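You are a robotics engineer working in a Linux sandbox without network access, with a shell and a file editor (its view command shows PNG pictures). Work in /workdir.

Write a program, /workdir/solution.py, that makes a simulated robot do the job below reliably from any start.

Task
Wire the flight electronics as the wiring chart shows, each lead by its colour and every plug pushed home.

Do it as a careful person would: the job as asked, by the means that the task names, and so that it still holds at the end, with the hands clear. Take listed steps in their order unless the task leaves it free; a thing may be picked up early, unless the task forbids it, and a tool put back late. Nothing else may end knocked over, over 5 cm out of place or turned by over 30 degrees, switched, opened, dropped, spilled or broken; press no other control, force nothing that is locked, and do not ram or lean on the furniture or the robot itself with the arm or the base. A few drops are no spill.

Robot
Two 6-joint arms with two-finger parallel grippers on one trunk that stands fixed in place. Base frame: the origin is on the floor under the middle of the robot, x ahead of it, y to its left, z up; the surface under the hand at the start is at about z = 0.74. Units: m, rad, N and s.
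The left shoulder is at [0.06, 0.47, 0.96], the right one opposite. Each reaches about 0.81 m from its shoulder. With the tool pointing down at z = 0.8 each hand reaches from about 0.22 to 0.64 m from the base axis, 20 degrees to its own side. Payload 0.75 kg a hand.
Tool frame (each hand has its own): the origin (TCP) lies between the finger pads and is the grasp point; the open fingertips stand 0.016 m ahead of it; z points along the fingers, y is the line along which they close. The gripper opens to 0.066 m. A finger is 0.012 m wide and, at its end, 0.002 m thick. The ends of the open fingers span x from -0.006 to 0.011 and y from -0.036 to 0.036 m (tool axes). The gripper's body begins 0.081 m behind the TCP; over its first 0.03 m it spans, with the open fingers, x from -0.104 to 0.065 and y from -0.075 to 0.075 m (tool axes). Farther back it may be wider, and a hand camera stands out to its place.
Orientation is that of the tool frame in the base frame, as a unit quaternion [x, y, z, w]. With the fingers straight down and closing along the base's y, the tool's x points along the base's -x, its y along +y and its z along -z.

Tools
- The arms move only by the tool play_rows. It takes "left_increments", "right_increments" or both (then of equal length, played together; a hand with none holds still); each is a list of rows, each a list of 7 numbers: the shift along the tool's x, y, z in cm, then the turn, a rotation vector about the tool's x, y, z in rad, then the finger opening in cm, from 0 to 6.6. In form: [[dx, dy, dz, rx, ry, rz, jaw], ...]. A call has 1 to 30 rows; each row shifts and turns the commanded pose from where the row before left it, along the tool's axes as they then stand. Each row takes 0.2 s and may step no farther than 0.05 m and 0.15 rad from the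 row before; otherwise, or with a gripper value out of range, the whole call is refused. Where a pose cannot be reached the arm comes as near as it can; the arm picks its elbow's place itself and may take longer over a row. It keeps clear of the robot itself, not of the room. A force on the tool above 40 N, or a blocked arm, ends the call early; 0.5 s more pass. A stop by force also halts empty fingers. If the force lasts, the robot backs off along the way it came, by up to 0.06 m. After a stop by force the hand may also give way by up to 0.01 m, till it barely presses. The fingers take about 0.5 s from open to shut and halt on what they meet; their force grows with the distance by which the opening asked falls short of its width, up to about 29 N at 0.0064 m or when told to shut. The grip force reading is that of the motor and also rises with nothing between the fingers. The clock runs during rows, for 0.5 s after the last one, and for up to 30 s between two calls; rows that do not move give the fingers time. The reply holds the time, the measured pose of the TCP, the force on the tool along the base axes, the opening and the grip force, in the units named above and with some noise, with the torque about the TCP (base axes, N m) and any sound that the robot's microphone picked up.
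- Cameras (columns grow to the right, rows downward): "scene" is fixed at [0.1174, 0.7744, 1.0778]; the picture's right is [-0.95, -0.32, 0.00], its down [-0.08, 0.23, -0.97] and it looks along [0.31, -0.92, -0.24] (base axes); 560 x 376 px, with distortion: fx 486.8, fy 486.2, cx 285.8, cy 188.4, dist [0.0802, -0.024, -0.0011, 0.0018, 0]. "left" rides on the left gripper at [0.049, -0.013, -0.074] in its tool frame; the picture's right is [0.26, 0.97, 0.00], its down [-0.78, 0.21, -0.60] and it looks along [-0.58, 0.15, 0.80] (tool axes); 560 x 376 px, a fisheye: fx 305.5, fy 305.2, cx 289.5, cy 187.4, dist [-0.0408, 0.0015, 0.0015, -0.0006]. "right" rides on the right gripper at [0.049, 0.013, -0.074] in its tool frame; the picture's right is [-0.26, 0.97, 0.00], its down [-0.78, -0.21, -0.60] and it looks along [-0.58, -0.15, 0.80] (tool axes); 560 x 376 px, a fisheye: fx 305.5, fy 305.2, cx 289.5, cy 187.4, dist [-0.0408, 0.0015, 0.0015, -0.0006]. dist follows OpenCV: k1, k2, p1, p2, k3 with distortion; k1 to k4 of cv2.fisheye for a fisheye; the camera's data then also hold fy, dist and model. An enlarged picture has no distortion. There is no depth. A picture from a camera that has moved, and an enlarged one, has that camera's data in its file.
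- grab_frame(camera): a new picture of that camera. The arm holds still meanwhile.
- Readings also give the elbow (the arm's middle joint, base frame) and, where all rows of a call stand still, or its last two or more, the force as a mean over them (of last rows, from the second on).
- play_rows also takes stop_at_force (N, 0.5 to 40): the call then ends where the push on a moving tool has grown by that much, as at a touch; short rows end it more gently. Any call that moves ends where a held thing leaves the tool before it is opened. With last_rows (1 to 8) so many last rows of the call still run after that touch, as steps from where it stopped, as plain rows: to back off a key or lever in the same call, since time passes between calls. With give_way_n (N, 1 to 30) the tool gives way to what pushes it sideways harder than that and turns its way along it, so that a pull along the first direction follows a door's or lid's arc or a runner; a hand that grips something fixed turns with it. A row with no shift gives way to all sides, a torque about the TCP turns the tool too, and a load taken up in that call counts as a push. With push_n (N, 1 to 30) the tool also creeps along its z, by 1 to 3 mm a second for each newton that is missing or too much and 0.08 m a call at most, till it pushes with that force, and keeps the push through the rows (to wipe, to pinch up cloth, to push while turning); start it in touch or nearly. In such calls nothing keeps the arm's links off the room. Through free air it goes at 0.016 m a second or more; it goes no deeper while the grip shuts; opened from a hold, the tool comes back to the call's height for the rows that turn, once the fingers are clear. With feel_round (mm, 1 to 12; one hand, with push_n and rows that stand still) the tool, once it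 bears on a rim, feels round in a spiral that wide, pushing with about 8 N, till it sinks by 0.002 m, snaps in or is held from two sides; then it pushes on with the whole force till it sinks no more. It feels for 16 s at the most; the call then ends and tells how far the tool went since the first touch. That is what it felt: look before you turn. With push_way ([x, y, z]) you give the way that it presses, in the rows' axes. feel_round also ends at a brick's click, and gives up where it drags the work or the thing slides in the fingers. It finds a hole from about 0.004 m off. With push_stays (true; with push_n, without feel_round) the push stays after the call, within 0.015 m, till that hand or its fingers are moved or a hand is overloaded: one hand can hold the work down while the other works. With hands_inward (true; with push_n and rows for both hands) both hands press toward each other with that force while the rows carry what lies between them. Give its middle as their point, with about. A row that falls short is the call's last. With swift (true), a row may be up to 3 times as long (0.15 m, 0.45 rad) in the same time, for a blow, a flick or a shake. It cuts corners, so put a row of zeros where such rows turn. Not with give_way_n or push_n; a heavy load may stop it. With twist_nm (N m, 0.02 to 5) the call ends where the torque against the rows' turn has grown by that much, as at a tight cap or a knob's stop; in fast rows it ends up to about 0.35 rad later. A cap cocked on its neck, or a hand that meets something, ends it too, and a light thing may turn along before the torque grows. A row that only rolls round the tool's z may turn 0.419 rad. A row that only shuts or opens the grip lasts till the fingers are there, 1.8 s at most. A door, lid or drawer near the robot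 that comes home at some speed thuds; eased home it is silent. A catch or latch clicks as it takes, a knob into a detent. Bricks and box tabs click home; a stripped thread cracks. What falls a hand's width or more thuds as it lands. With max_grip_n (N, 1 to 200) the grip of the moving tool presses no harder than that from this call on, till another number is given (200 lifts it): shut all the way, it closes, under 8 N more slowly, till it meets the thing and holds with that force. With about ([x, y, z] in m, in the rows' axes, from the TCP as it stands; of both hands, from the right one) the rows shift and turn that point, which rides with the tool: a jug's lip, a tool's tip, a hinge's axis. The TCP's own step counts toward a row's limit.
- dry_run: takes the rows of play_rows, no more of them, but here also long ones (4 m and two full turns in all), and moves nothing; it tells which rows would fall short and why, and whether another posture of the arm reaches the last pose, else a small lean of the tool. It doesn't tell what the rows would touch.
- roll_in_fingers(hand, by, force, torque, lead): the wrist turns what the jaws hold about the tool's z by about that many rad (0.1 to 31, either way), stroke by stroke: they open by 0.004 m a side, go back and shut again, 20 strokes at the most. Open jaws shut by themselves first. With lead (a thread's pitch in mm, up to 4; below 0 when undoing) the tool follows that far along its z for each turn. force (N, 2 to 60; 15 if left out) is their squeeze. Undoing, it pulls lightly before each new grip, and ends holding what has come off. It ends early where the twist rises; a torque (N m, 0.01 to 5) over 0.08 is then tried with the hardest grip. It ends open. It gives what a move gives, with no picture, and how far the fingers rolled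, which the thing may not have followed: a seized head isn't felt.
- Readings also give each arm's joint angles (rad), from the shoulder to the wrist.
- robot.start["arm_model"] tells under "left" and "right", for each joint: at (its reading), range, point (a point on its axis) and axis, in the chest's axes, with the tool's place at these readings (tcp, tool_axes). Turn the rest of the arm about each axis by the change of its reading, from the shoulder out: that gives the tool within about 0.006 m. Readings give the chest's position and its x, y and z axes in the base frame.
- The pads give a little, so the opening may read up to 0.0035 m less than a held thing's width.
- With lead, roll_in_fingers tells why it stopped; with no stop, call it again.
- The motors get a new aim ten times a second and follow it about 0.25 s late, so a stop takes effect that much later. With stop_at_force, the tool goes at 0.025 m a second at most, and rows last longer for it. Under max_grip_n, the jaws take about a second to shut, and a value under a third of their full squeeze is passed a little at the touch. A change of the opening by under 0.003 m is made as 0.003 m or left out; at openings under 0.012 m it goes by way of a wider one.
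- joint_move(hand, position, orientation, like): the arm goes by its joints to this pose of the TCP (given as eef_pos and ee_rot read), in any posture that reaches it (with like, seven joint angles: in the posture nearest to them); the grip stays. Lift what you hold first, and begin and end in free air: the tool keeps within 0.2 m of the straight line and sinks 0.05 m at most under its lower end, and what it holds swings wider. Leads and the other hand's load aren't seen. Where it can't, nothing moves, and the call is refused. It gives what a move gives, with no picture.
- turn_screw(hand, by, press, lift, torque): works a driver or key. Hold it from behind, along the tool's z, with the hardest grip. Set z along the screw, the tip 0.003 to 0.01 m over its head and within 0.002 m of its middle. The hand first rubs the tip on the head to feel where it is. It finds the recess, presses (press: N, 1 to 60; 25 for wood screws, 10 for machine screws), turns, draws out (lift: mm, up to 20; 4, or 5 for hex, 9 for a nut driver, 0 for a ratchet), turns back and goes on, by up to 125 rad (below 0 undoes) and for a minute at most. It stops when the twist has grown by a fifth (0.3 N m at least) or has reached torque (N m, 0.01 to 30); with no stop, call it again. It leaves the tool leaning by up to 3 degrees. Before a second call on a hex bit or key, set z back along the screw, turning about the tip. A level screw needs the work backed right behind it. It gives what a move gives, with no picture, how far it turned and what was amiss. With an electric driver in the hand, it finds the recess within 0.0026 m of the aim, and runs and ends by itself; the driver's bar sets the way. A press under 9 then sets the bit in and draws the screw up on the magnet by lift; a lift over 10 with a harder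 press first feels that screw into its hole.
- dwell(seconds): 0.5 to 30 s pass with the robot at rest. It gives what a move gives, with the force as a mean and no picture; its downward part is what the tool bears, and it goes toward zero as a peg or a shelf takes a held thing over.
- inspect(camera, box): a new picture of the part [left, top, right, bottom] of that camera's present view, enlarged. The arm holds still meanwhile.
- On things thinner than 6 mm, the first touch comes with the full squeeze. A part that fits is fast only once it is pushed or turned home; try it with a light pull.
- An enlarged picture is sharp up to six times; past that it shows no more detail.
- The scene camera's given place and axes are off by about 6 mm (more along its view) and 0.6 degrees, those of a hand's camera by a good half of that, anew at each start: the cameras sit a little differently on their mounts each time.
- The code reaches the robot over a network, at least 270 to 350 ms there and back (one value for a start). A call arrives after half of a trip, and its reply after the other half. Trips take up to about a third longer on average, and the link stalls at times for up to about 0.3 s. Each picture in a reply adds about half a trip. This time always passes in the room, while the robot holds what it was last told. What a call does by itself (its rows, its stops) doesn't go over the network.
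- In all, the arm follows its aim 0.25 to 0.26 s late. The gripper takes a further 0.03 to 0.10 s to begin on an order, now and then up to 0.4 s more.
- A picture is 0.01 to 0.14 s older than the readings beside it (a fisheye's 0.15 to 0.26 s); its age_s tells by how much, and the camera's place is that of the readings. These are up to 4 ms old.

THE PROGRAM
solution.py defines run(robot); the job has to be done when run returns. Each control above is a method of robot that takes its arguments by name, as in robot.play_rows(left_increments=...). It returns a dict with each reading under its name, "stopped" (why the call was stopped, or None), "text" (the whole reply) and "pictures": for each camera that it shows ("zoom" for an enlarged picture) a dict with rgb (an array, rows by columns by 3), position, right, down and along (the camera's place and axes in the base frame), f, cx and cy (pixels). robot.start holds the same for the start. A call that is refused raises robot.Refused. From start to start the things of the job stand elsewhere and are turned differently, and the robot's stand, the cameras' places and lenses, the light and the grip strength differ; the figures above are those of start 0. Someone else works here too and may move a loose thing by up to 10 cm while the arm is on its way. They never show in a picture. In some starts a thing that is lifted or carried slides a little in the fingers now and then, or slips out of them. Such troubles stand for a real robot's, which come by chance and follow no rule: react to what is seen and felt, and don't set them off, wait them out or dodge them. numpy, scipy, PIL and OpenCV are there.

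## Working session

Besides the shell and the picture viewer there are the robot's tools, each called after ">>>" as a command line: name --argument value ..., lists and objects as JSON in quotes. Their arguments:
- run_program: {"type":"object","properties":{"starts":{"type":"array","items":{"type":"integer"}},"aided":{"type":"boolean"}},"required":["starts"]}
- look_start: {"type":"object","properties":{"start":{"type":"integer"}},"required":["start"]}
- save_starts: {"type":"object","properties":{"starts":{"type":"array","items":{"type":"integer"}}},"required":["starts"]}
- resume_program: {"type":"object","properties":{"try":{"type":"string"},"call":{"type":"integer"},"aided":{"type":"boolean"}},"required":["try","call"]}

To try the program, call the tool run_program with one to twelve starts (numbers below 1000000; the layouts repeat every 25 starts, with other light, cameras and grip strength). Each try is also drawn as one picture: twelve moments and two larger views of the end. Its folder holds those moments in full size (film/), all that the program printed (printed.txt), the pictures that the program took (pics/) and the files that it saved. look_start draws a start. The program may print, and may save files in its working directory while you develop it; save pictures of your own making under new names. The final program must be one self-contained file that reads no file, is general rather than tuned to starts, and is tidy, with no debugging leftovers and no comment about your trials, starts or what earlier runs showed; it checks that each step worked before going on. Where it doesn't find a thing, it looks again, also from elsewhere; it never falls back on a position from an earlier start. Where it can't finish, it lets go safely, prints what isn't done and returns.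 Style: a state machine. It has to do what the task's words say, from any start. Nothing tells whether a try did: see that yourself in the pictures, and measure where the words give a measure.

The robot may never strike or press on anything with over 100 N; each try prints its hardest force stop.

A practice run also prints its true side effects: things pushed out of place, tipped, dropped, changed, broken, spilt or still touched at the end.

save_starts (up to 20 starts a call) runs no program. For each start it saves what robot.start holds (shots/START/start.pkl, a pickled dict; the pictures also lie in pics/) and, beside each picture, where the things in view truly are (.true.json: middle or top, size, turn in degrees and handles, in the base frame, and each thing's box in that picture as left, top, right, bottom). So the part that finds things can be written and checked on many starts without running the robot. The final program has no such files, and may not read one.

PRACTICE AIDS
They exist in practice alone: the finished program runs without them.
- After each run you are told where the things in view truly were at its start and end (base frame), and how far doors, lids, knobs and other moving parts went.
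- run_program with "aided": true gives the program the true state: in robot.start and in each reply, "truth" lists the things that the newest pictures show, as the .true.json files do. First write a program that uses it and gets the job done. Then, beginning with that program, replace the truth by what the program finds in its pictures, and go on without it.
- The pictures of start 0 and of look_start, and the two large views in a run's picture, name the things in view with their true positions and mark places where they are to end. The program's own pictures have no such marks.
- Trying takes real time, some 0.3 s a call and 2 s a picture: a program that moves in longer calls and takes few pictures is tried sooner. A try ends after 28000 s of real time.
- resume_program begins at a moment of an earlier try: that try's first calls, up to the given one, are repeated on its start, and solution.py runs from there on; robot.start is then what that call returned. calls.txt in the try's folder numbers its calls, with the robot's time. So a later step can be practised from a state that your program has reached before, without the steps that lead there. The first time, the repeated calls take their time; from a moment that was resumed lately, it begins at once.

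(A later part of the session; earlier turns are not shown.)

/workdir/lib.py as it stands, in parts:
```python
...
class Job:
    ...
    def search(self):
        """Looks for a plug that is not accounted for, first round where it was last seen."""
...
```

>>> run_program --starts '[1,2,3,5]'

```text
start 1: the program ran to its end; ended at 1116 s after 587 calls; force stops 2, the hardest at 40 N; side effects: none; picture: runs/020_start1/film.png
truly, at the start (base frame, m): green lead middle [0.329, 0.026, 0.743]; green plug middle [0.454, 0.081, 0.745], turned -76.0 degrees; green plug middle [0.441, 0.023, 0.746], turned -69.0 degrees; blue lead middle [0.386, 0.228, 0.742]; blue plug middle [0.508, 0.244, 0.745], turned -96.0 degrees; blue plug middle [0.503, 0.188, 0.745], turned -96.0 degrees; red lead middle [0.381, -0.145, 0.743]; red plug middle [0.503, -0.153, 0.746], turned -108.0 degrees; red plug middle [0.486, -0.206, 0.746], turned -108.0 degrees; yellow lead middle [0.392, -0.042, 0.743]; yellow plug middle [0.512, -0.013, 0.746], turned -86.0 degrees; yellow plug middle [0.517, -0.067, 0.746], turned -91.0 degrees; orange lead middle [0.346, -0.382, 0.742]; orange plug middle [0.467, -0.36, 0.746], turned -93.0 degrees; orange plug middle [0.465, -0.416, 0.746], turned -93.0 degrees; white lead middle [0.283, -0.205, 0.742]
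truly, at the end (base frame, m): green lead middle [0.42, -0.019, 0.751]; green plug middle [0.547, 0.048, 0.772], turned -90.0 degrees; green plug middle [0.493, -0.023, 0.749], turned -67.0 degrees; blue lead middle [0.428, 0.066, 0.756]; blue plug middle [0.545, 0.13, 0.772], turned -90.0 degrees; blue plug middle [0.545, 0.006, 0.772], turned -90.0 degrees; red lead middle [0.478, -0.168, 0.766]; red plug middle [0.546, -0.037, 0.772], turned -88.0 degrees; red plug middle [0.545, -0.154, 0.772], turned -87.0 degrees; yellow lead middle [0.445, -0.179, 0.757]; yellow plug middle [0.547, -0.077, 0.772], turned -93.0 degrees; yellow plug middle [0.547, -0.315, 0.772], turned -90.0 degrees; orange lead middle [0.441, -0.261, 0.752]; orange plug middle [0.546, -0.272, 0.772], turned -90.0 degrees; orange plug middle [0.545, -0.197, 0.772], turned -89.0 degrees; white lead middle [0.47, -0.339, 0.76]
Not done: the green lead is not home in RANGE FINDER DATA.

start 2: the program ran to its end; ended at 963 s after 539 calls; force stops 0; side effects: none; picture: runs/020_start2/film.png
truly, at the start (base frame, m): green lead middle [0.362, 0.06, 0.742]; green plug middle [0.482, 0.097, 0.745], turned -86.0 degrees; green plug middle [0.486, 0.042, 0.745], turned -86.0 degrees; blue lead middle [0.393, 0.25, 0.742]; blue plug middle [0.517, 0.252, 0.745], turned -102.0 degrees; blue plug middle [0.505, 0.198, 0.745], turned -102.0 degrees; red lead middle [0.362, -0.121, 0.743]; red plug middle [0.48, -0.153, 0.746], turned -113.0 degrees; red plug middle [0.457, -0.202, 0.746], turned -115.0 degrees; yellow lead middle [0.342, -0.091, 0.743]; yellow plug middle [0.464, -0.057, 0.746], turned -87.0 degrees; yellow plug middle [0.465, -0.11, 0.747], turned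 -89.0 degrees; orange lead middle [0.296, -0.37, 0.742]; orange plug middle [0.419, -0.38, 0.746], turned -108.0 degrees; orange plug middle [0.402, -0.433, 0.746], turned -108.0 degrees; white lead middle [0.31, -0.293, 0.742]
truly, at the end (base frame, m): green lead middle [0.431, 0.133, 0.756]; green plug middle [0.548, 0.22, 0.772], turned -91.0 degrees; green plug middle [0.548, 0.048, 0.772], turned -90.0 degrees; blue lead middle [0.43, 0.084, 0.754]; blue plug middle [0.545, 0.13, 0.772], turned -90.0 degrees; blue plug middle [0.545, 0.006, 0.772], turned -90.0 degrees; red lead middle [0.443, -0.094, 0.755]; red plug middle [0.546, -0.153, 0.772], turned -90.0 degrees; red plug middle [0.545, -0.036, 0.773], turned -90.0 degrees; yellow lead middle [0.441, -0.185, 0.757]; yellow plug middle [0.547, -0.078, 0.772], turned -90.0 degrees; yellow plug middle [0.547, -0.315, 0.772], turned -91.0 degrees; orange lead middle [0.427, -0.228, 0.755]; orange plug middle [0.545, -0.197, 0.772], turned -89.0 degrees; orange plug middle [0.546, -0.272, 0.773], turned -91.0 degrees; white lead middle [0.512, -0.291, 0.783]
Not done: the white lead is not home in VIDEO RADIO VIDEO.

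start 3: the program ran to its end; ended at 694 s after 414 calls; force stops 1, the hardest at 40 N; side effects: none; picture: runs/020_start3/film.png
truly, at the start (base frame, m): green lead middle [0.352, 0.119, 0.743]; green plug middle [0.478, 0.116, 0.746], turned -101.0 degrees; green plug middle [0.465, 0.061, 0.745], turned -105.0 degrees; blue lead middle [0.399, 0.149, 0.742]; blue plug middle [0.49, 0.232, 0.745], turned -62.0 degrees; blue plug middle [0.518, 0.184, 0.745], turned -61.0 degrees; red lead middle [0.311, -0.122, 0.742]; red plug middle [0.434, -0.129, 0.746], turned -106.0 degrees; red plug middle [0.419, -0.182, 0.746], turned -106.0 degrees; yellow lead middle [0.358, -0.019, 0.742]; yellow plug middle [0.48, 0.008, 0.746], turned -90.0 degrees; yellow plug middle [0.48, -0.048, 0.746], turned -91.0 degrees; orange lead middle [0.363, -0.467, 0.742]; orange plug middle [0.451, -0.38, 0.746], turned -58.0 degrees; orange plug middle [0.481, -0.428, 0.746], turned -58.0 degrees; white lead middle [0.339, -0.235, 0.742]
truly, at the end (base frame, m): green lead middle [0.432, 0.128, 0.755]; green plug middle [0.548, 0.22, 0.772], turned -90.0 degrees; green plug middle [0.548, 0.048, 0.772], turned -90.0 degrees; blue lead middle [0.428, 0.072, 0.756]; blue plug middle [0.545, 0.13, 0.772], turned -90.0 degrees; blue plug middle [0.545, 0.006, 0.772], turned -90.0 degrees; red lead middle [0.428, -0.098, 0.756]; red plug middle [0.546, -0.036, 0.772], turned -90.0 degrees; red plug middle [0.546, -0.153, 0.772], turned -90.0 degrees; yellow lead middle [0.452, -0.194, 0.766]; yellow plug middle [0.547, -0.315, 0.772], turned -90.0 degrees; yellow plug middle [0.548, -0.078, 0.772], turned -90.0 degrees; orange lead middle [0.427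, -0.238, 0.757]; orange plug middle [0.546, -0.197, 0.773], turned -90.0 degrees; orange plug middle [0.545, -0.272, 0.773], turned -91.0 degrees; white lead middle [0.427, -0.393, 0.757]

start 5: the program ran to its end; ended at 816 s after 506 calls; force stops 2, the hardest at 40 N; side effects: none; picture: runs/020_start5/film.png
truly, at the start (base frame, m): green lead middle [0.269, 0.072, 0.742]; green plug middle [0.394, 0.07, 0.745], turned -104.0 degrees; green plug middle [0.381, 0.015, 0.745], turned -104.0 degrees; blue lead middle [0.289, 0.179, 0.742]; blue plug middle [0.404, 0.224, 0.745], turned -82.0 degrees; blue plug middle [0.412, 0.169, 0.745], turned -82.0 degrees; red lead middle [0.275, -0.168, 0.742]; red plug middle [0.397, -0.147, 0.746], turned -93.0 degrees; red plug middle [0.394, -0.203, 0.746], turned -93.0 degrees; yellow lead middle [0.337, -0.107, 0.742]; yellow plug middle [0.445, -0.071, 0.746], turned -68.0 degrees; yellow plug middle [0.466, -0.123, 0.746], turned -68.0 degrees; orange lead middle [0.342, -0.454, 0.742]; orange plug middle [0.446, -0.387, 0.746], turned -70.0 degrees; orange plug middle [0.465, -0.439, 0.746], turned -70.0 degrees; white lead middle [0.299, -0.335, 0.742]
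truly, at the end (base frame, m): green lead middle [0.382, 0.136, 0.755]; green plug middle [0.498, 0.22, 0.772], turned -90.0 degrees; green plug middle [0.498, 0.048, 0.772], turned -90.0 degrees; blue lead middle [0.41, 0.03, 0.765]; blue plug middle [0.495, 0.13, 0.771], turned -89.0 degrees; blue plug middle [0.495, 0.007, 0.772], turned -91.0 degrees; red lead middle [0.385, -0.098, 0.768]; red plug middle [0.495, -0.153, 0.773], turned 84.0 degrees; red plug middle [0.496, -0.036, 0.772], turned -90.0 degrees; yellow lead middle [0.391, -0.186, 0.758]; yellow plug middle [0.498, -0.078, 0.772], turned -90.0 degrees; orange lead middle [0.377, -0.227, 0.756]; white lead middle [0.388, -0.39, 0.756]; white plug middle [0.495, -0.445, 0.773], turned -90.0 degrees
```

```bash
cd /workdir
cat sm.py; cat tr.sh; ls runs/020_start1; wc -l runs/020_start*/trace.txt
```

```text
# sm.py RUN  : compact summary of a trace
import sys,re,glob
for d in sorted(glob.glob('runs/%s*'%sys.argv[1])):
    print('#####',d); out=''
    for l in open(d+'/trace.txt'):
        w=l.split()
        if len(w)<2: continue
        n,k=w[0],w[1]; v=re.findall(r'\[([^\]]*)\]',l)
        def tri(i,m=3): return ','.join(v[i].split()[:m])
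        if k=='=====': out+='\n%s %s:'%(n,' '.join(w[2:]).replace('FLIGHT COMPUTER','FC'))
        elif k=='grasp': out+=' |G%s %s%s/%s%s'%(n,w[2][0],w[4],w[6],'R' if 'relay' in l else '')
        elif k=='gripped': out+=' w'+w[-1]
        elif k=='STATE' and w[2] in('let_go','put_back','finish','reseat'): out+=' '+w[2]
        elif k=='poke': out+=' p'
        elif k=='missed': out+='-'
        elif k=='push': out=re.sub(r' P[\d:.-]+$','',out)+' P'+w[2]+':'+tri(0,1)
        elif k=='TEXT': out+=' <'+','.join([a for a,b in (('blk','blocked'),('F40','passed its limit'),('snap','snap'),('pop','pop'),('click','click'),('thud','thud'),('left','left the'),('short','short')) if b in l] or [' '.join(w[3:])[:60]])+'>'
        elif k=='gap': out+=' gap('+tri(0,2)+')'
    print(out)
#!/bin/bash
awk -v a=$2 -v b=$3 '$1>=a && $1<=b' runs/$1/trace.txt | grep -vE "STATE|rooms|${4:-zzzz}" | cut -c1-${5:-150}; echo
calls.txt
film
film.png
log.pkl
pics
printed.txt
solution.py
trace.txt
   915 runs/020_start1/trace.txt
   905 runs/020_start2/trace.txt
   640 runs/020_start3/trace.txt
   760 runs/020_start5/trace.txt
  3220 total
```

```bash
cd /workdir && cat src/e_arm.py src/f_hand.py src/g_plan.py src/h_order.py
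```

```text
# ---------------------------------------------------------------------------------------------
# The arms.
# ---------------------------------------------------------------------------------------------

JOINTS = [0, 1, 3, 4, 5, 6]
STIFFNESS = np.array([65, 250, 280, 70, 140, 12])  # N m per rad
PLAY = np.array([3, 28, 17, 5, 5, 5]) * 0.001      # rad of command that friction swallows on a reversal
SAG = np.array([0, 7, 0, 5, -3, -3]) * 0.001       # reading less command, in the middle of that play
SETTLING_ROWS = 3
OPEN = 0.066


def tool_axes(yaw, pitch):
    """Fingers down, leaning forward by the pitch, closing across the heading."""
    return turn(yaw * EZ) @ turn(-pitch * EY) @ np.diag([-1.0, 1.0, -1.0])


def line(first, last, stride, swing=0.1):
    """Poses at even steps from the first (left out) to the last."""
    step = step_between(first, last)
    count = int(max(1, np.ceil(np.linalg.norm(step[:3]) / stride), np.ceil(np.linalg.norm(step[3:]) / swing)))
    return [stepped(first, step * (k + 1) / count) for k in range(count)]


class Halted(Exception):
    """A move ended early: on force, on a blocked arm or because the held plug left the fingers."""


class Arm:
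    """One arm. Its joints have play, so it keeps apart what it told and what it reads."""

    def __init__(self, robot, side):
        self.robot, self.side = robot, side
        start = robot.start
        model = start["arm_model"][side]
        chest = pose(start["chest position"], square(np.transpose(start["chest axes"])))
        self.zero = np.array(model["at"])[JOINTS]
        self.limits = np.array(model["range"])[JOINTS]
        self.pivots = apply(chest, np.array(model["point"])[JOINTS])
        self.axes = unit(np.array(model["axis"])[JOINTS] @ chest[:3, :3].T)
        self.zero_tool = chest @ pose(model["tcp"], square(np.transpose(model["tool_axes"])))
        self.sounds = []
        self.read(start)
        self.aim, self.aim_joints, self.sag = self.tool, self.joints, SAG.copy()
        self.jaw = OPEN

    def forward(self, joints):
        """The tool's pose at these joint angles, and its slopes."""
        frame, axes, pivots = np.eye(4), [], []
        for angle, axis, pivot in zip(joints - self.zero, self.axes, self.pivots):
            axes.append(frame[:3, :3] @ axis)
            pivots.append(apply(frame, pivot))
            swing = turn(angle * axis)
            frame = frame @ pose(pivot - swing @ pivot, swing)
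        tool = frame @ self.zero_tool
        return tool, np.vstack([np.cross(axes, tool[:3, 3] - pivots).T, np.transpose(axes)])

    def solve(self, target, joints):
        """The joint angles near these that come closest to a pose, and the distance left."""
        weights = np.array([1, 1, 1, 0.2, 0.2, 0.2])
        for _ in range(40):
            tool, slopes = self.forward(joints)
            miss = step_between(tool, target) * weights
            if np.linalg.norm(miss) < 2e-6:
                break
            slopes = slopes * weights[:, None]
            change = np.linalg.solve(slopes.T @ slopes + 1e-6 * np.eye(6), slopes.T @ miss)
            joints = np.clip(joints + change * min(1, 0.3 / np.abs(change).max()), *self.limits.T)
        return joints, np.linalg.norm(miss)

    def read(self, reply):
        side = self.side
        self.tool = pose(reply[side + "_eef_pos"], Rotation.from_quat(reply[side + "_ee_rot"]).as_matrix())
        self.joints = self.solve(self.tool, np.array(reply[side + "_joint angles"])[JOINTS])[0]
        self.force = np.array(reply[side + "_contact_force"], float)
        self.width = reply[side + "_gripper_width"]
        self.sounds += [sound for sound in ("snap", "click", "pop") if sound in str(reply.get("heard"))]

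    def play(self, aims):
        """Sends the commanded pose through these poses."""
        rows = []
        for before, aim in zip([self.aim] + aims, aims):
            step = inverse(before) @ aim
            row = np.r_[100 * step[:3, 3], turn_of(step[:3, :3])]
            rows.append([*(row * (np.abs(row).max() > 1e-7)).tolist(), 100 * min(self.jaw, OPEN)])
        reply = self.robot.play_rows(**{self.side + "_increments": rows})
        self.read(reply)
        if reply["stopped"]:
            self.aim, self.aim_joints, self.sag = self.tool, self.joints, SAG.copy()
            raise Halted(reply["stopped"])
        self.aim, self.aim_joints = aims[-1], self.solve(aims[-1], self.joints)[0]

    def follow(self, path):
        """Moves the tool, as it is read, through these poses, taking up the joints' play."""
        joints, offsets, aims = self.joints, self.joints - self.aim_joints, []
        marks, sense = joints, np.zeros(6)
        for target in path:
            joints = self.solve(target, joints)[0]
            moved = np.abs(joints - marks) > 0.0006
            sense = np.where(moved, np.sign(joints - marks), sense)
            marks = np.where(moved, joints, marks)
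            offsets = np.where(sense == 0, offsets, self.sag - sense * PLAY / 2)
            aim = self.forward(joints - offsets)[0]
            aims += line(aims[-1] if aims else self.aim, aim, 0.048, 0.14)
        before, aims = self.joints, aims + aims[-1:] * SETTLING_ROWS
        for first in range(0, len(aims), 30):
            self.play(aims[first:first + 30])
        offsets = self.joints - self.aim_joints
        shown = np.where((self.joints - before) * sense > 0.002, offsets + sense * PLAY / 2,
                         np.clip(self.sag, offsets - PLAY / 2, offsets + PLAY / 2))
        self.sag = self.sag + 0.6 * (shown - self.sag)

    def go(self, *targets, stride=0.03):
        path = []
        for target in targets:
            path += line(path[-1] if path else self.tool, target, stride)
        self.follow(path)

    def grip(self, opening):
        self.jaw = opening
        self.play([self.aim] * 2)


# ---------------------------------------------------------------------------------------------
# The hands: fingers and camera, and where they truly are at the bench.
# ---------------------------------------------------------------------------------------------

FINGERTIP = np.array([7.5, 0, 16]) * MM  # the corner of the fingers' ends that is nearest the camera
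PAD_MIDDLE = 2.5 * MM
PAD_GIVE = 1.5 * MM                      # by this much a held plug reads narrower than it is

# Sections through a finger in the tool frame: z, least and greatest x, least and greatest y beyond the opening.
FINGER = np.array([[16, -2.5, 7.5, 0, 2], [-10, -7, 15, 2.6, 12], [-35, -11, 21, 5, 28], [-81, -19, 30, 10, 42]]) * MM
GRIPPER_BODY = np.array([[x, y, z] for x in (-104, -20, 65) for y in (-75, 0, 75) for z in (-81, -111)]) * MM

LONGEST_WIND_UP = 0.066                  # by which the command may lead the tool round the waist
READING_ERROR = spread(4 * MM, 1.7 * DEG)


def finger_corners(opening, side, sections=FINGER):
    return np.array([[x, side * (opening / 2 + out), z] for z, front, back, inner, outer in sections
                     for x in (front, back) for out in (inner, outer)])


def mount_by_fingertips(picture, mount, opening):
    """Moves the camera's place on the gripper to where the fingertips show it. Returns it and the match."""
    cell, margin = 0.2 * MM, 65
    outline = np.array([[-14.5, 2.6], [-9.7, 0], [0, 0], [0, 1.2], [-1.8, 7]]) * MM
    points, inward = along_outline(outline, 0.3 * MM, closed=False)
    low, size = outline.min(axis=0), np.ceil(np.ptp(outline, axis=0) / cell).astype(int) + 1
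    x, y = np.meshgrid(*[first + np.arange(-margin, count + margin) * cell for first, count in zip(low, size)],
                       indexing="ij")
    normal, pull, match = np.zeros((3, 3)), np.zeros(3), 1.0
    for side in (-1, 1):
        tip = FINGERTIP + side * (opening - 0.9 * MM) / 2 * EY
        pixels = picture.project(apply(inverse(mount), tip + np.stack([x, side * y, 0 * x], axis=-1)))
        scores = edge_matches(sample(picture.grey, pixels), picture.shows(pixels), (points - low) / cell, -inward, size)
        ray = unit(tip + np.r_[(highest(scores) - margin) * cell * [1, side], 0] - mount[:3, 3])
        across = np.eye(3) - np.outer(ray, ray)
        normal, pull, match = normal + across, pull + across @ tip, min(match, scores.max())
    return pose(np.linalg.solve(normal, pull), mount[:3, :3]), match


class Hand(Arm):
    """An arm that tracks, by the labels in its pictures, how far its readings are off.

    A `place` is a true pose of the tool in the bench frame.
    """

    def __init__(self, robot, side):
        super().__init__(robot, side)
        self.read(robot.dwell(seconds=1.0))
        self.lens = Picture(robot.grab_frame(camera=side)["pictures"][side])
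        self.mount = self.true_mount = inverse(self.tool) @ self.lens.read
        self.mounts, self.tint = [], mat_tint(self.lens)
        self.calibrate(self.lens)
        self.bench = None
        self.error, self.usual_error, self.doubt = np.zeros(6), np.zeros(6), 3 * READING_ERROR
        self.last_seen_from = self.tool
        self.is_parked = False

    def calibrate(self, picture):
        mount = self.mount
        for _ in range(2):
            mount, match = mount_by_fingertips(picture, mount, self.width)
        if match > 0.75:
            self.mounts.append(mount[:3, 3])
            self.true_mount = pose(np.median(self.mounts, axis=0), mount[:3, :3])

    def camera(self):
        read = inverse(self.bench) @ self.tool @ self.mount
        return pose(read[:3, 3] + self.error[:3], read[:3, :3] @ turn(self.error[3:]))

    def place(self):
        return self.camera() @ inverse(self.true_mount)

    def reading_at(self, place):
        camera = place @ self.true_mount
        read = pose(camera[:3, 3] - self.error[:3], camera[:3, :3] @ turn(-self.error[3:]))
        return self.bench @ read @ inverse(self.mount)

    def move(self, *places, stride):
        self.is_parked = False
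        self.go(*map(self.reading_at, places), stride=stride)

    def shift(self, *steps):
        """Shifts the command, without any turn, by each (vector in the bench's axes, rows)."""
        aims = [self.aim]
        for vector, rows in steps:
            step = np.r_[self.bench[:3, :3] @ vector / rows, 0, 0, 0]
            for _ in range(rows):
                aims.append(stepped(aims[-1], step))
        self.play(aims[1:] + aims[-1:] * SETTLING_ROWS)

    def press(self, rest, force, point):
        """Commands beyond the pose `rest` so that the soft joints push this point of the tool toward the units.

        The waist is softest. Where it would have to wind up too far, the socket bears a side load.
        """
        tool, slopes = self.forward(self.joints)
        slopes = slopes[:3] + np.cross(slopes[3:].T, tool[:3, :3] @ point).T
        ahead, aside = self.bench[:3, :2].T @ slopes
        most = LONGEST_WIND_UP * STIFFNESS[0] / np.linalg.norm(slopes[:, 0])
        side_load = (np.clip(force * ahead[0], -most, most) - force * ahead[0]) / aside[0]
        joints = self.solve(rest, self.aim_joints)[0] + (force * ahead + side_load * aside) / STIFFNESS
        self.play(line(self.aim, self.forward(joints)[0], 0.01))

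    def relax(self):
        self.play(line(self.aim, self.forward(self.joints - self.sag)[0], 0.04, 0.12))

    def photograph(self, points=None):
        """A plain picture, or an enlarged one that holds these points of the tool frame."""
        if points is None:
            picture = Picture(self.robot.grab_frame(camera=self.side)["pictures"][self.side])
        else:
            pixels = self.lens.project(apply(inverse(self.true_mount), np.asarray(points)))
            half = np.clip(np.ptp(pixels, axis=0).max() / 2 + 8, 60, 140)
            middle = np.clip((pixels.min(axis=0) + pixels.max(axis=0)) / 2, half, self.lens.size - half)
            box = np.round(np.r_[middle - half, middle + half]).astype(int).tolist()
            picture = Picture(self.robot.inspect(camera=self.side, box=box)["pictures"]["zoom"])
        self.tool = picture.read @ inverse(self.mount)
        self.joints = self.solve(self.tool, self.joints)[0]
        picture.mat = mat_colour(picture, self.tint)
        for side in (-1, 1):
            for upper in (1, 2, 3):
                corners = finger_corners(self.width, side, FINGER[upper - 1:upper + 1])
                picture.hide(apply(inverse(self.true_mount), corners), rank=1 + int(side * self.mount[1, 3] > 0))
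        return picture

    def orient(self, picture):
        """Corrects the hand's place by the labels in its newest picture. Returns their fix."""
        travel = step_between(self.last_seen_from, self.tool)
        kept = np.exp(-(np.linalg.norm(travel[:3]) + 0.3 * np.linalg.norm(travel[3:]) + 0.002) / 0.6)
        self.error = self.usual_error + kept * (self.error - self.usual_error)
        self.doubt = kept ** 2 * self.doubt + (1 - kept ** 2) * READING_ERROR
        self.last_seen_from = self.tool
        guess, variances = self.camera(), np.diag(self.doubt)
        reach = 3.5 * np.sqrt(variances[:3].max() + variances[3:].max() * (guess[0, 3] ** 2 + guess[2, 3] ** 2))
        fix = locate(picture, guess, self.doubt, np.clip(reach, 0.004, 0.03))
        if fix.is_sound:
            self.adopt(fix)
        note("fix", self.side[0], "%.1f" % (1000 * reach), self.error * [1e3, 1e3, 1e3, 57, 57, 57], "%.2f %.2f" % (fix.support, fix.quality))
        picture.camera = self.camera()
        return fix

    def adopt(self, fix):
        read = inverse(self.bench) @ self.tool @ self.mount
        self.error = np.r_[fix.camera[:3, 3] - read[:3, 3], turn_of(read[:3, :3].T @ fix.camera[:3, :3])]
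        self.usual_error = self.usual_error + 0.15 * (self.error - self.usual_error)
        self.doubt = fix.covariance + spread(0.1 * MM, 0.03 * DEG)

    def ease(self, places):
        """How well the arm goes through these places in turn: 1 with room to spare, 0 or less if it cannot."""
        joints, ease = self.solve(self.reading_at(places[0]), self.home_joints(places[0]))[0], 1.0
        for place in places:
            joints, miss = self.solve(self.reading_at(place), joints)
            room = np.abs(joints[:, None] - self.limits).min(axis=1)
            ease = min(ease, 1 - miss / (0.3 * MM), (joints[2] - 0.3) / 0.25, (joints[4] - 0.12) / 0.2,
                       (room[1] - 0.035) / 0.2, (room[[0, 3, 4, 5]].min() - 0.12) / 0.2)
        return ease

    def home_joints(self, place):
        """A posture with the elbow up and the wrist bent down, facing this place."""
        facing = heading(apply(self.bench, place[:3, 3]) - self.pivots[0])
        waist = self.zero[0] + wrapped(facing - heading(self.zero_tool[:3, 3] - self.pivots[0])) * self.axes[0, 2]
        return np.array([waist, 0.4, 1.3, 0, 1.2, self.zero[5] + waist - self.zero[0]])


# ---------------------------------------------------------------------------------------------
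# Grasps: where and how to take a plug.
# ---------------------------------------------------------------------------------------------
< truncated lines 292-362 >
...r station in stations:
        blocked = aside[taken & (np.abs(along + station) < 0.009)]
        room[station] = -blocked[blocked <= 0].max(initial=-0.03), blocked[blocked >= 0].min(initial=0.03)
    return room


class Grasp:
    """A way to take a plug: with which hand and lean, how far behind its shoulder, and how far apart the fingers."""

    def __init__(self, hand, shape, pitch, station, room, is_on_mat):
        self.hand, self.shape, self.pitch, self.station = hand, shape, pitch, station
        self.width = shape.width if station < shape.length else 0.007 if station < -shape.back else 2 * CORD_RADIUS
        self.spare = np.min(room) - self.width / 2 - FINGER_ROOM
        right, left = np.clip((np.array(room) - self.width / 2 - 2.5 * MM) / 2, 2 * MM, 7 * MM)
        self.opening, self.aside = self.width + right + left, (left - right) / 2
        clearance = MAT_CLEARANCE if station < -shape.back else MAT_CLEARANCE / 2
        self.reach = shape.height / 2 - clearance if is_on_mat else 8 * MM

    def place(self, plug, is_shut=False):
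        """The tool's place at the plug, its fingertips by `reach` below the plug's axis."""
        axes = tool_axes(heading(plug[:3, 0]), self.pitch)
        beyond = (self.reach - (FINGERTIP[0] - PAD_MIDDLE) * np.sin(self.pitch)) / np.cos(self.pitch)
        pad = np.array([PAD_MIDDLE, 0, FINGERTIP[2] - beyond])
        return pose(apply(plug, -self.station * EX) + (not is_shut) * self.aside * axes[:, 1] - axes @ pad, axes)

    def held(self, plug):
        """The plug's pose in the tool frame once the fingers have centred and squared it."""
        level = unit(np.cross(EZ, plug[:3, 0]))
        squared = pose(plug[:3, 3], np.c_[plug[:3, 0], level, np.cross(plug[:3, 0], level)])
        return inverse(self.place(plug, is_shut=True)) @ squared


def way_through(*places):
    return [places[0]] + [place for first, last in zip(places, places[1:]) for place in line(first, last, 0.07, 0.3)]


def lifted(plug):
    """Where a plug goes from the mat: up and a little back, clear of the plugs that are in."""
    place = plug[:3, 3] - 0.015 * plug[:3, 0]
    return pose([min(place[0], -0.05), place[1], CARRY_HEIGHT], plug[:3, :3])


def choose_grasp(hands, shape, plug, goals, rooms, pitches, ports, is_on_mat=True):
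    """The easiest grasp with which a hand can take the plug and carry it through the goal poses, or None."""
    best, least = None, np.inf
    for hand, pitch in itertools.product(hands, pitches):
        grasps = [Grasp(hand, shape, pitch, station, room, is_on_mat) for station, room in rooms.items()]
        grasps = [grasp for grasp in grasps if not strikes(grasp.place(plug), grasp.opening, ports)]
        if not grasps:
            continue
        grasp = max(grasps, key=lambda way: min(way.spare, 0.004) - 0.2 * abs(way.station - BEST_STATION))
        tool = inverse(grasp.held(plug))
        lever = abs(apply(hand.bench, goals[-1][:3, 3])[1] - hand.pivots[0, 1])
        cost = abs(pitch - 17 * DEG) / (10 * DEG) + 5 * lever - min(grasp.spare, 0) / MM
        if cost < least and not strikes(goals[-1] @ tool, grasp.width, []):
            over = pose(lifted(plug)[:3, 3])
            ease = hand.ease(way_through(*(goal @ tool for goal in [over, plug, lifted(plug)] + goals)))
            if ease > 0 and cost + 2 * (1 - ease) < least:
                best, least = grasp, cost + 2 * (1 - ease)
    return best


def viewing_place(hand, point, ports):
    """A place from which the hand's camera sees a point of the mat between the open fingers, or None."""
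    facing = heading(apply(hand.bench, point) - hand.pivots[0])
    for yaw, pitch in [(yaw, pitch) for yaw in (0, facing / 2) for pitch in np.array([3, 12, 22, 32]) * DEG]:
        axes = tool_axes(yaw, pitch)
        eye = hand.true_mount[:3, 3]
        ray = axes @ unit(FINGERTIP * [0.5, 0, 1] - eye)
        place = pose(point + ray * 0.185 / ray[2] - axes @ eye, axes)
        if hand.ease([place]) > 0.3 and not strikes(place, OPEN, ports):
            return place
    return None


# ---------------------------------------------------------------------------------------------
# Leads, and the order of work: a lead that is in should not run over a plug that is still loose.
# ---------------------------------------------------------------------------------------------

# The wiring chart: each lead's two sockets, the left one first.
WIRING = {"green": ("RANGE FINDER DATA", "FLIGHT COMPUTER RANGE"),
          "blue": ("POSITIONING UNIT DATA", "FLIGHT COMPUTER GPS"),
          "red": ("FLIGHT COMPUTER POWER", "POWER MODULE 5 V"),
          "yellow": ("FLIGHT COMPUTER LINK", "VIDEO RADIO LINK"),
          "orange": ("POWER MODULE 12 V", "VIDEO RADIO POWER"),
          "white": ("VIDEO RADIO VIDEO", "SURVEY CAMERA VIDEO")}

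CORD_LENGTH = 0.38
TRIES_PER_LEAD = 14
SHIFTS_PER_LEAD = 3
SHIFT_COST = 0.5  # of laying a plug aside beforehand, against the crowding that this saves


def is_in_sight(picture, plug):
    corners = apply(plug, np.array([[x, y, 0] for x in (0.004, -0.02, -0.044) for y in (-0.008, 0.008)]))
    pixels = picture.project(apply(inverse(picture.camera), corners))
    return picture.shows_freely(pixels[None]).all() and np.linalg.norm(corners[0] - picture.camera[:3, 3]) < 0.36


def distance(plug, other):
    return np.linalg.norm((middle_of(plug) - middle_of(other))[:2])


class Lead:
    """A lead: which of its sockets are filled, where its loose plugs lie, and where its loop first lay.

    A `stage` names, for each loose plug, the port that it will have gone into by then, or None.
    """

    def __init__(self, colour):
        self.colour, self.shape = colour, shape_of(colour)
        self.ports = [PORTS[name] for name in WIRING[colour]]
        self.filled, self.loose = [], []
        self.loop = (self.ports[0].place + self.ports[1].place) / 2 - 0.25 * EX
        self.last_place = self.loop + 0.15 * EX
        self.tries = self.shifts = 0

    def has_lost_plug(self):
        return len(self.filled) + len(self.loose) < 2 and self.tries < TRIES_PER_LEAD

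    def record(self, picture):
        """Brings the loose plugs up to date with a picture."""
        wanted = 2 - len(self.filled)
        found = spot_plugs(picture, self.colour, [-0.14, picture.camera[1, 3]], 0.2) if wanted else []
        sure = [plug for score, plug in found if score > 0.8]
        unseen = [plug for plug in self.loose if not is_in_sight(picture, plug)]
        known = [middle_of(plug) for plug in self.loose] + [self.last_place]
        likely = [plug for score, plug in found if score <= 0.8 and is_in_sight(picture, plug)
                  and (score > 0.6 or np.linalg.norm((known - middle_of(plug))[:, :2], axis=1).min() < 0.03)]
        kept = []
        for plugs, apart in ((sure, 0.012), (unseen, 0.03), (likely, 0.025)):
            kept += [plug for plug in plugs if all(distance(plug, other) > apart for other in kept)]
        gone = [plug for plug in self.loose if all(distance(plug, other) > 0.03 for other in kept)]
        if gone or kept and not self.loose:
            self.last_place = middle_of((gone + kept)[0])
        self.loose = sorted(kept[:wanted], key=lambda plug: -middle_of(plug)[1])
        if self.loose and not self.filled and not self.shifts:
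            self.loop = np.mean([apply(plug, -0.2 * EX) for plug in self.loose], axis=0)

    def nearest(self, plug):
        """The number of the loose plug that lies about where this one is, or None."""
        near = [k for k, other in enumerate(self.loose) if distance(plug, other) < 0.04]
        return min(near, key=lambda k: distance(plug, self.loose[k]), default=None)

    def stages(self):
        """Every stage that the lead can go through, the present one first."""
        ports = [None] + [port for port in self.ports if port not in self.filled and self.tries < TRIES_PER_LEAD]
        return [stage for stage in itertools.product(ports, repeat=len(self.loose))
                if all(stage.count(port) < 2 for port in ports[1:])]

    def obstacles(self, stage, without=None):
        """Likely courses of the lead at a stage, as points (x, y, room needed beside it, harm in touching it).

        The end with the plug numbered `without` is left out.
        """
        ends = [at_socket(port) for port in self.filled]
        ends += [plug if port is None else at_socket(port) for plug, port in zip(self.loose, stage)]
        ends += [pose(self.loop + 0.2 * EX)] * (2 - len(ends))
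        if without is not None:
            ends.append(ends.pop(len(self.filled) + without))
        share = np.linspace(0, 1, 41)[:, None]
        weights = np.hstack([(1 - share) ** 3, 3 * share * (1 - share) ** 2, 3 * share ** 2 * (1 - share), share ** 3])
        boots = [apply(end, self.shape.back * EX)[:2] for end in ends]
        bodies = [np.c_[apply(end, np.outer(np.linspace(0, self.shape.back, 5), EX))[:, :2],
                        np.tile((0.034, 6) if end[2, 3] > 0.025 else (0.026, 1.5), (5, 1))] for end in ends]
        courses = []
        for pull in (0.2, 0.7, 1.2):
            ways = [unit((pull - 1) * end[:2, 0] + pull * unit(self.loop[:2] - boot)) for end, boot in zip(ends, boots)]
            for reach in np.arange(0.02, 0.3, 0.02):
                cord = weights @ [boots[0], boots[0] + reach * ways[0], boots[1] + reach * ways[1], boots[1]]
                along = np.r_[0, np.cumsum(np.linalg.norm(np.diff(cord, axis=0), axis=1))]
                if along[-1] > CORD_LENGTH:
                    break
            aloft = np.max([(end[2, 3] > 0.025) * ramp(-far, -0.07, 0.08)
                            for end, far in zip(ends, (along, along[-1] - along))], axis=0)
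            course = np.vstack([bodies[0], np.c_[cord, 0.017 + 0.007 * aloft, 1 + aloft], bodies[1]])
            courses.append(course if without is None else course[:26])
        return np.array(courses)


def crowding(plugs, obstacles):
    """For each of these lying plugs, how likely the fingers are to meet a lead there, weighed by the harm."""
    grips = np.array([apply(plug, np.outer([-0.008, -0.018, -0.028, -0.036], EX))[:, :2] for plug in plugs])
    gaps = np.linalg.norm(grips[:, None, None] - obstacles[None, :, :, None, :2], axis=-1).min(axis=-1)
    return (obstacles[..., 3] * ramp(obstacles[..., 2] - gaps, 0, 0.012)).max(axis=2).mean(axis=1)


def crowding_at(stages, lead, number, plugs):
    """The crowding that one of a lead's loose plugs would meet at each of these poses, with the leads at these stages."""
    return sum(crowding(plugs, other.obstacles(stage, number if other is lead else None))
               for other, stage in stages.items())


def best_order(leads, near):
    """The least costly order, as (lead, number of the plug, port, the leads' stages before that move).

    Among orders that are about as good, it begins close to the place `near`.
    """
    stages = [lead.stages() for lead in leads]
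    obstacles = [[lead.obstacles(stage) for stage in own] for lead, own in zip(leads, stages)]
    moves, value = [], np.zeros([len(own) for own in stages])
    for axis, lead in enumerate(leads):
        for number, plug in enumerate(lead.loose):
            own = [lead.obstacles(stage, number) for stage in stages[axis]]
            tables = [[crowding([plug], course)[0] for course in (own if other is lead else courses)]
                      for other, courses in zip(leads, obstacles)]
            risk = sum(np.ix_(*tables))
            cap = risk.flat[0] + SHIFT_COST if lead.shifts < SHIFTS_PER_LEAD else np.inf
            cost = np.moveaxis(np.minimum(risk, cap) + 0.05 * risk, axis, 0)
            for (first, before), (second, after) in itertools.permutations(enumerate(stages[axis]), 2):
                if before[number] is None and after[number] and before == after[:number] + (None,) + after[number + 1:]:
                    way = abs(after[number].place[1] - plug[1, 3])
                    is_crossed = len(before) == 2 and after[number] is not lead.ports[number]
                    moves.append((axis, number, first, second, cost[first] + 2 * way ** 2 + 0.05 * is_crossed))
                    np.moveaxis(value, axis, 0)[first] = np.inf
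    for _ in range(sum(len(lead.loose) for lead in leads)):
        for axis, _, first, second, cost in moves:
            view = np.moveaxis(value, axis, 0)
            view[first] = np.minimum(view[first], view[second] + cost)

    state, order = [0] * len(leads), []

    def total(move):
        axis, number, _, second, cost = move
        rest = tuple(state[:axis] + state[axis + 1:])
        detour = abs(leads[axis].loose[number][1, 3] - near[1])
        return cost[rest] + np.moveaxis(value, axis, 0)[second][rest] + 0.15 * detour

    while options := [move for move in moves if move[2] == state[move[0]]]:
        axis, number, _, second, _ = min(options, key=total)
        port = stages[axis][second][number]
        order.append((leads[axis], number, port, {lead: own[k] for lead, own, k in zip(leads, stages, state)}))
        state[axis], near = second, port.place
    return order


def plug_in_the_way(order):
    """The move, if any, whose plug had better be laid aside before the first move crowds it."""
    for move in order[1:]:
        lead, number, _, stages = move
        now, next_up, then = (crowding_at(at, lead, number, [lead.loose[number]])[0]
                              for at in (order[0][3], order[1][3], stages))
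        if lead.shifts < SHIFTS_PER_LEAD and then > now + SHIFT_COST and next_up > now + 0.15:
            return move
    return None


def free_spots(picture, lead, number, port, now, then, toll):
    """Poses on the mat at which a loose plug would be free both now and then, as (cost, pose), best first.

    Each metre of the way there costs `toll`.
    """
    plug, shape = lead.loose[number], lead.shape
    spots = [pose([x, y, shape.height / 2]) for x in np.arange(-0.035, -0.2, -0.015)
             for y in np.clip(plug[1, 3] + np.arange(-0.15, 0.151, 0.006), MAT_ENDS[0] + 0.11, MAT_ENDS[1] - 0.06)]
    ends = [at_socket(other) for other in lead.filled] + [end for k, end in enumerate(lead.loose) if k != number]
    spots = [spot for spot in spots if all(distance(spot, end) < 0.7 * CORD_LENGTH for end in ends)]
    if not spots:
        return []
    places = np.array([spot[:3, 3] for spot in spots])
    costs = crowding_at(now, lead, number, spots) + crowding_at(then, lead, number, spots)
    costs += toll * np.linalg.norm(places - plug[:3, 3], axis=1)
    costs += np.abs(places[:, 1] - port.place[1]) + np.abs(places[:, 0] + 0.09)
    if picture is not None:
        patch = np.array([[x, y, -shape.height / 2] for x in np.arange(-0.034, 0, 0.003)
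                          for y in np.arange(-0.018, 0.0181, 0.002)])
        costs += 10 * (clutter(picture, lead.colour, places[:, None] + patch)[0] > 0.7).mean(axis=1)
    return [(costs[k], spots[k]) for k in np.argsort(costs)]
```

```bash
cd /workdir && cat > sm.py <<'E'
# sm.py RUN  : compact summary of a trace
import sys,re,glob
for d in sorted(glob.glob('runs/%s*'%sys.argv[1])):
    print('#####',d); out=''
    for l in open(d+'/trace.txt'):
        w=l.split()
        if len(w)<2: continue
        n,k=w[0],w[1]; v=re.findall(r'\[([^\]]*)\]',l)
        def tri(i,m=3): return ','.join(v[i].split()[:m])
        if k=='=====': out+='\n%s %s:'%(n,' '.join(w[2:]).replace('FLIGHT COMPUTER','FC').replace('VIDEO RADIO','VR').replace('POWER MODULE','PM').replace('POSITIONING UNIT','PU').replace('RANGE FINDER','RF').replace('SURVEY CAMERA','SC'))
        elif k=='found' and float(w[-1])<0.35: out+=' nf'
        elif k=='hover' and float(w[-1])<0.45: out+=' nh'
        elif k=='close' and float(w[-1])<0.45: out+=' nc'
        elif k=='grasp': out+=' |G%s %s%s/%s s%s%s'%(n,w[2][0],w[4],w[6],w[12],'R' if 'relay' in l else '')
        elif k=='gripped': out+=' w'+w[-1]
        elif k=='STATE' and w[2] in('put_back','finish','recover'): out+=' '+w[2]
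        elif k=='STATE' and w[2] in('review','search'):
            m=re.search(r' %s(\d+)$'%w[2][:3],out)
            out=(out[:m.start()]+' %s%d'%(w[2][:3],int(m.group(1))+1)) if m else out+' %s1'%w[2][:3]
        elif k=='MISHAP': out+=' MISHAP('+l.strip()[-70:]+')'
        elif k=='poke': out+=' p'
        elif k=='missed': out+='-'
        elif k=='push' and int(w[2])>5: out=re.sub(r' P[\d:.-]+$','',out)+' P'+w[2]+':'+tri(0,1)
        elif k=='TEXT': out+=' <'+','.join([a for a,b in (('blk','blocked'),('F40','passed its limit'),('snap','snap'),('pop','pop'),('click','click'),('thud','thud'),('left','left the'),('short','short')) if b in l] or [' '.join(w[3:])[:60]])+'>'
        elif k=='gap':
            g,m=map(float,v[0].split()[:2])
            if not re.search(r'rev\d+$',out) or g>0.8 or m<6: out+=' gap(%s%.1f,%.1f)'%('' if not re.search(r'rev\d+$',out) else ''.join(x[0] for x in l.split('[')[0].split()[2:])+' ',g,m)
    print(out)
E
python3 sm.py 020
```

```text
##### runs/020_start1
 sea1
19 red FC POWER (aside): |G21 r15/18 s19.4R w10.7 sea2
34 orange VR POWER: |G36 r15/18 s19.4 w10.7 p P15:4.9 <snap> P17:8.6 gap(-0.6,9.9)
61 white VR VIDEO: |G63 r15/18 s15.8 w18.0 p P19:6.8 <snap> P21:8.9 gap(-0.4,9.6)
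90 red PM 5 V: |G92 r15/18 s19.4 w10.5 p P19:7.7 <snap> P21:9.4 gap(-0.8,9.2) sea1
121 orange PM 12 V: |G123 r15/18 s19.4 w10.7 p P21:5.8 <snap> P23:9.1 gap(-0.8,9.4)
151 white SC VIDEO: |G153 r15/18 s1.3 w18.0 p P21:6.3 <snap> P23:8.6 gap(-0.7,9.7)
181 yellow VR LINK: |G183 r20/18 s16.9 w16.0 p P15:9.4 <snap> P17:11.2 gap(0.4,9.8)
208 yellow FC LINK: |G210 r25/18 s16.9 w16.0 p P15:7.1 <snap> P17:11.0 gap(0.5,9.9)
235 green FC RANGE: |G238 l25/18 s19.9 w9.7 p P19:7.1 <F40> gap(4.6,9.8)
265 green FC RANGE (retake): gap(5.1,9.9) w9.7 P17:8.1 <snap> P19:12.0 gap(0.4,9.7)
283 blue FC GPS: |G285 l40/18 s16.9 w16.0 p P15:4.8 <snap> P17:8.0 gap(-0.1,9.9)
311 blue PU DATA: |G313 l15/18 s16.9 w16.0 p P21:4.2 <snap> P23:7.7 gap(-0.2,9.6)
341 green RF DATA:
343 green RF DATA: |G345 r15/34 s22.0R w3.5
355 green RF DATA: |G358 r25/18 s19.9R w9.5
368 green RF DATA: |G371 r25/18 s19.9R w9.2
381 green RF DATA: |G384 r25/18 s19.9R w9.7
394 green RF DATA: |G397 r25/18 s19.9R w9.7
407 green RF DATA: |G410 r25/18 s19.9R w9.5
420 green RF DATA: |G423 r25/18 s19.9R w9.7
433 green RF DATA: |G436 r25/18 s19.9R w9.7
446 green RF DATA: |G449 r25/18 s19.9R w9.5
459 green RF DATA: |G462 r25/18 s19.9R w9.7
472 green RF DATA:
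475 red FC POWER: |G478 r25/18 s19.4 w10.7 p P13:5.3 <snap> P15:8.6 gap(0.3,10.0) rev5 gap(RFD -0.0,0.0) gap(-0.0,0.0) rev1 gap(FCL 3.3,9.8) gap(3.3,9.6) rev6
534 yellow FC LINK (retake): gap(3.1,9.6) gap(3.1,9.5) w16.0 P19:11.0 <F40> gap(0.7,9.7) rev3 gap(FCG -1.6,2.3) gap(-0.2,9.9) rev3 gap(RFD -0.0,0.0) gap(-0.0,0.0) rev6 finish
##### runs/020_start2
 sea2
21 white SC VIDEO (aside): |G23 r15/18 s15.8R w17.7
34 white VR VIDEO: |G36 r15/18 s15.8 w17.7 p P19:4.3 <snap> P21:7.7 gap(-0.4,8.6)
63 yellow FC LINK: |G65 r20/18 s16.9 w15.8 p P19:6.7 <snap> P21:10.5 gap(0.7,9.7) sea1
94 red FC POWER: |G96 r25/18 s19.4 w10.3 p P15:4.6 <snap> P17:8.3 gap(0.5,9.6) sea1
123 orange PM 12 V: |G125 r15/18 s19.4 w10.5 <pop> p P15:2.1- p P15:3.7 gap(5.5,8.6) rev1 gap(PM1V 5.8,8.7) gap(5.2,8.4) rev3 gap(VRV -0.0,0.0) gap(-0.0,0.0)
176 orange PM 12 V (retake): gap(4.6,8.8) w10.7 P21:5.2 <snap> P23:8.7 gap(-0.5,8.3) sea1
198 white SC VIDEO: |G200 r25/18 s15.8 w17.7 p P17:2.1- p P19:6.4 <snap> P21:8.6 gap(-0.5,9.3)
240 white VR VIDEO: |G242 r15/18 s15.8 nh
244 white VR VIDEO: |G246 r15/18 s15.8 nh
248 white VR VIDEO: |G250 r15/18 s15.8 nh
252 white VR VIDEO: |G254 r15/18 s15.8 nh
256 white VR VIDEO: |G258 r15/18 s15.8 nh
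260 white VR VIDEO: |G262 r15/18 s15.8 nh
264 white VR VIDEO: |G266 r15/18 s15.8 nh
268 white VR VIDEO: |G270 r15/18 s15.8 nh
272 white VR VIDEO: |G274 r15/18 s15.8 nh
276 white VR VIDEO: |G278 r15/18 s15.8 nh
280 white VR VIDEO: |G282 r15/18 s15.8 nh
284 red PM 5 V: |G286 r15/18 s19.4 w10.7 p P19:4.3 <snap> P21:7.8 gap(-0.8,9.1)
313 yellow VR LINK:
315 yellow VR LINK: |G317 r45/21 s16.9 nc
322 yellow VR LINK: |G324 r45/18 s16.9 nc
329 yellow VR LINK: |G331 r45/21 s16.9 w16.0 p P23:8.7 <snap> P25:11.0 gap(0.4,8.5)
364 orange VR POWER: |G366 r15/18 s19.4 w10.5 p P19:5.9 <snap> P21:8.9 gap(-1.0,9.7)
394 green FC RANGE: |G396 l20/18 s19.9 w9.5 p P17:7.8 <snap> P19:12.0 gap(0.7,9.8)
425 blue FC GPS: |G427 l30/18 s16.9 w15.8 p P19:3.5 <snap> P21:7.5 gap(0.0,9.9)
456 blue PU DATA: |G458 l15/18 s16.9 w15.8 p P15:4.8 <snap> P17:7.0 gap(-0.1,9.5)
483 green RF DATA: |G485 l15/18 s17.9 w9.5 p P15:8.1 <snap> P17:11.7 gap(-0.9,9.7) rev6 gap(FCL 1.1,9.8) rev4 gap(VRL 1.0,8.6) rev1 gap(VRV -0.0,0.0) gap(-0.0,0.0) rev1 finish
##### runs/020_start3
 sea1
19 yellow FC LINK: |G21 r20/18 s16.9 w15.8 p P19:6.8 <snap> P21:10.7 gap(0.4,9.8) sea1
52 white SC VIDEO (aside): |G54 r15/18 s15.8R w18.0
63 white VR VIDEO: |G65 r15/18 s15.8 w17.8 p P15:4.4 <snap> P17:7.8 gap(-0.3,9.5)
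90 orange PM 12 V: |G92 r15/18 s19.4 w10.8 p P17:7.0 <snap> P19:8.8 gap(-1.1,9.4)
118 red FC POWER: |G120 r30/18 s19.4 w10.8 p P15:4.7 <snap> P17:8.4 gap(-0.6,9.6) sea1
149 orange VR POWER: |G151 r15/18 s19.4 w10.6 p P21:7.0 <snap> P23:9.3 gap(-0.7,9.8)
179 red PM 5 V: |G181 r15/18 s19.4 w10.6 p P15:4.2 <snap> P17:7.5 gap(-0.6,9.5)
206 yellow VR LINK: |G208 r25/18 s16.9 w15.8 p P19:6.9 <snap> P21:10.0 gap(1.0,9.9)
235 white SC VIDEO: |G237 r15/18 s15.8 w17.8 p P9:4.0 <snap> P11:7.3 gap(-0.4,9.5)
259 green FC RANGE: |G262 l25/18 s19.9 w9.6 p P23:12.6 <F40,snap> gap(-0.3,9.8)
291 blue FC GPS: |G293 l35/18 s16.9 w15.8 p P19:6.4 <snap> P21:8.9 gap(-0.4,9.7)
320 green RF DATA (aside): |G322 l15/18 s19.9R w9.6
331 blue PU DATA: |G333 l15/18 s16.9 w15.8 p P17:6.1 <snap> P19:7.6 gap(-0.5,9.6)
359 green RF DATA: |G361 l15/18 s19.9 w9.6 p P17:7.5 <snap> P19:10.7 gap(-0.7,9.5) rev10 gap(VRL 0.9,9.7) rev2 finish
##### runs/020_start5
 sea3
23 yellow FC LINK: |G25 r15/18 s16.9 w15.9 p P21:6.8 <snap> P23:11.4 gap(0.9,9.8) sea1
55 red FC POWER: |G57 r20/18 s19.4 w10.7 p P19:4.6 <snap> P21:9.1 gap(-0.1,9.7)
85 blue PU DATA: |G88 l15/18 s16.9 w15.7 p P17:2.0- p P19:2.8 <snap> P21:6.4 gap(-0.2,9.8)
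129 blue FC GPS (aside): |G131 l15/18 s8.3R w15.9
140 green RF DATA: |G142 l15/18 s19.9 w9.6 p P15:7.2 <snap> P17:11.3 gap(-0.5,9.8)
167 green FC RANGE: |G169 l15/18 s19.9 w9.6 p P23:7.7 <F40> gap(5.3,9.9)
200 green FC RANGE (retake): gap(5.0,9.8) w9.6 P27:9.6 <F40> gap(3.6,9.8)
223 green FC RANGE (retake): gap(3.1,9.7) w9.6 P17:9.4 <snap> P19:12.9 gap(-0.8,9.7)
241 blue FC GPS: |G243 l25/18 s0.4 w17.4
254 blue FC GPS: |G256 l25/18 s-1.1 w15.9 p P19:5.1 <snap> P21:8.7 gap(-0.1,9.8)
283 white SC VIDEO (aside): |G286 r5/18 s15.8R w17.7
295 orange PM 12 V: |G297 r15/18 s19.4 w10.7 p P19:7.5 <snap> P21:9.7 gap(-0.7,9.7)
324 yellow VR LINK: |G326 r15/18 s16.9 w15.7 p P21:7.0 <snap> P23:11.5 gap(0.4,9.8) sea1
358 white VR VIDEO: |G360 r15/18 s15.8 w17.7 p P19:7.0 <snap> P21:9.2 gap(-0.5,9.6)
387 orange VR POWER: |G389 r15/18 s19.4 w10.4 p P17:4.8 <snap> P19:8.6 gap(-0.5,9.8)
416 red PM 5 V: |G418 r15/18 s19.4 w10.7 p P19:5.8 <snap> P21:9.5 gap(-0.2,9.6) sea1
447 white SC VIDEO: |G449 r15/18 s8.8 w18.0 p P25:7.6 <snap> P27:9.6 gap(-0.4,9.8) rev3 gap(VRL 1.0,9.8) rev9 finish
```

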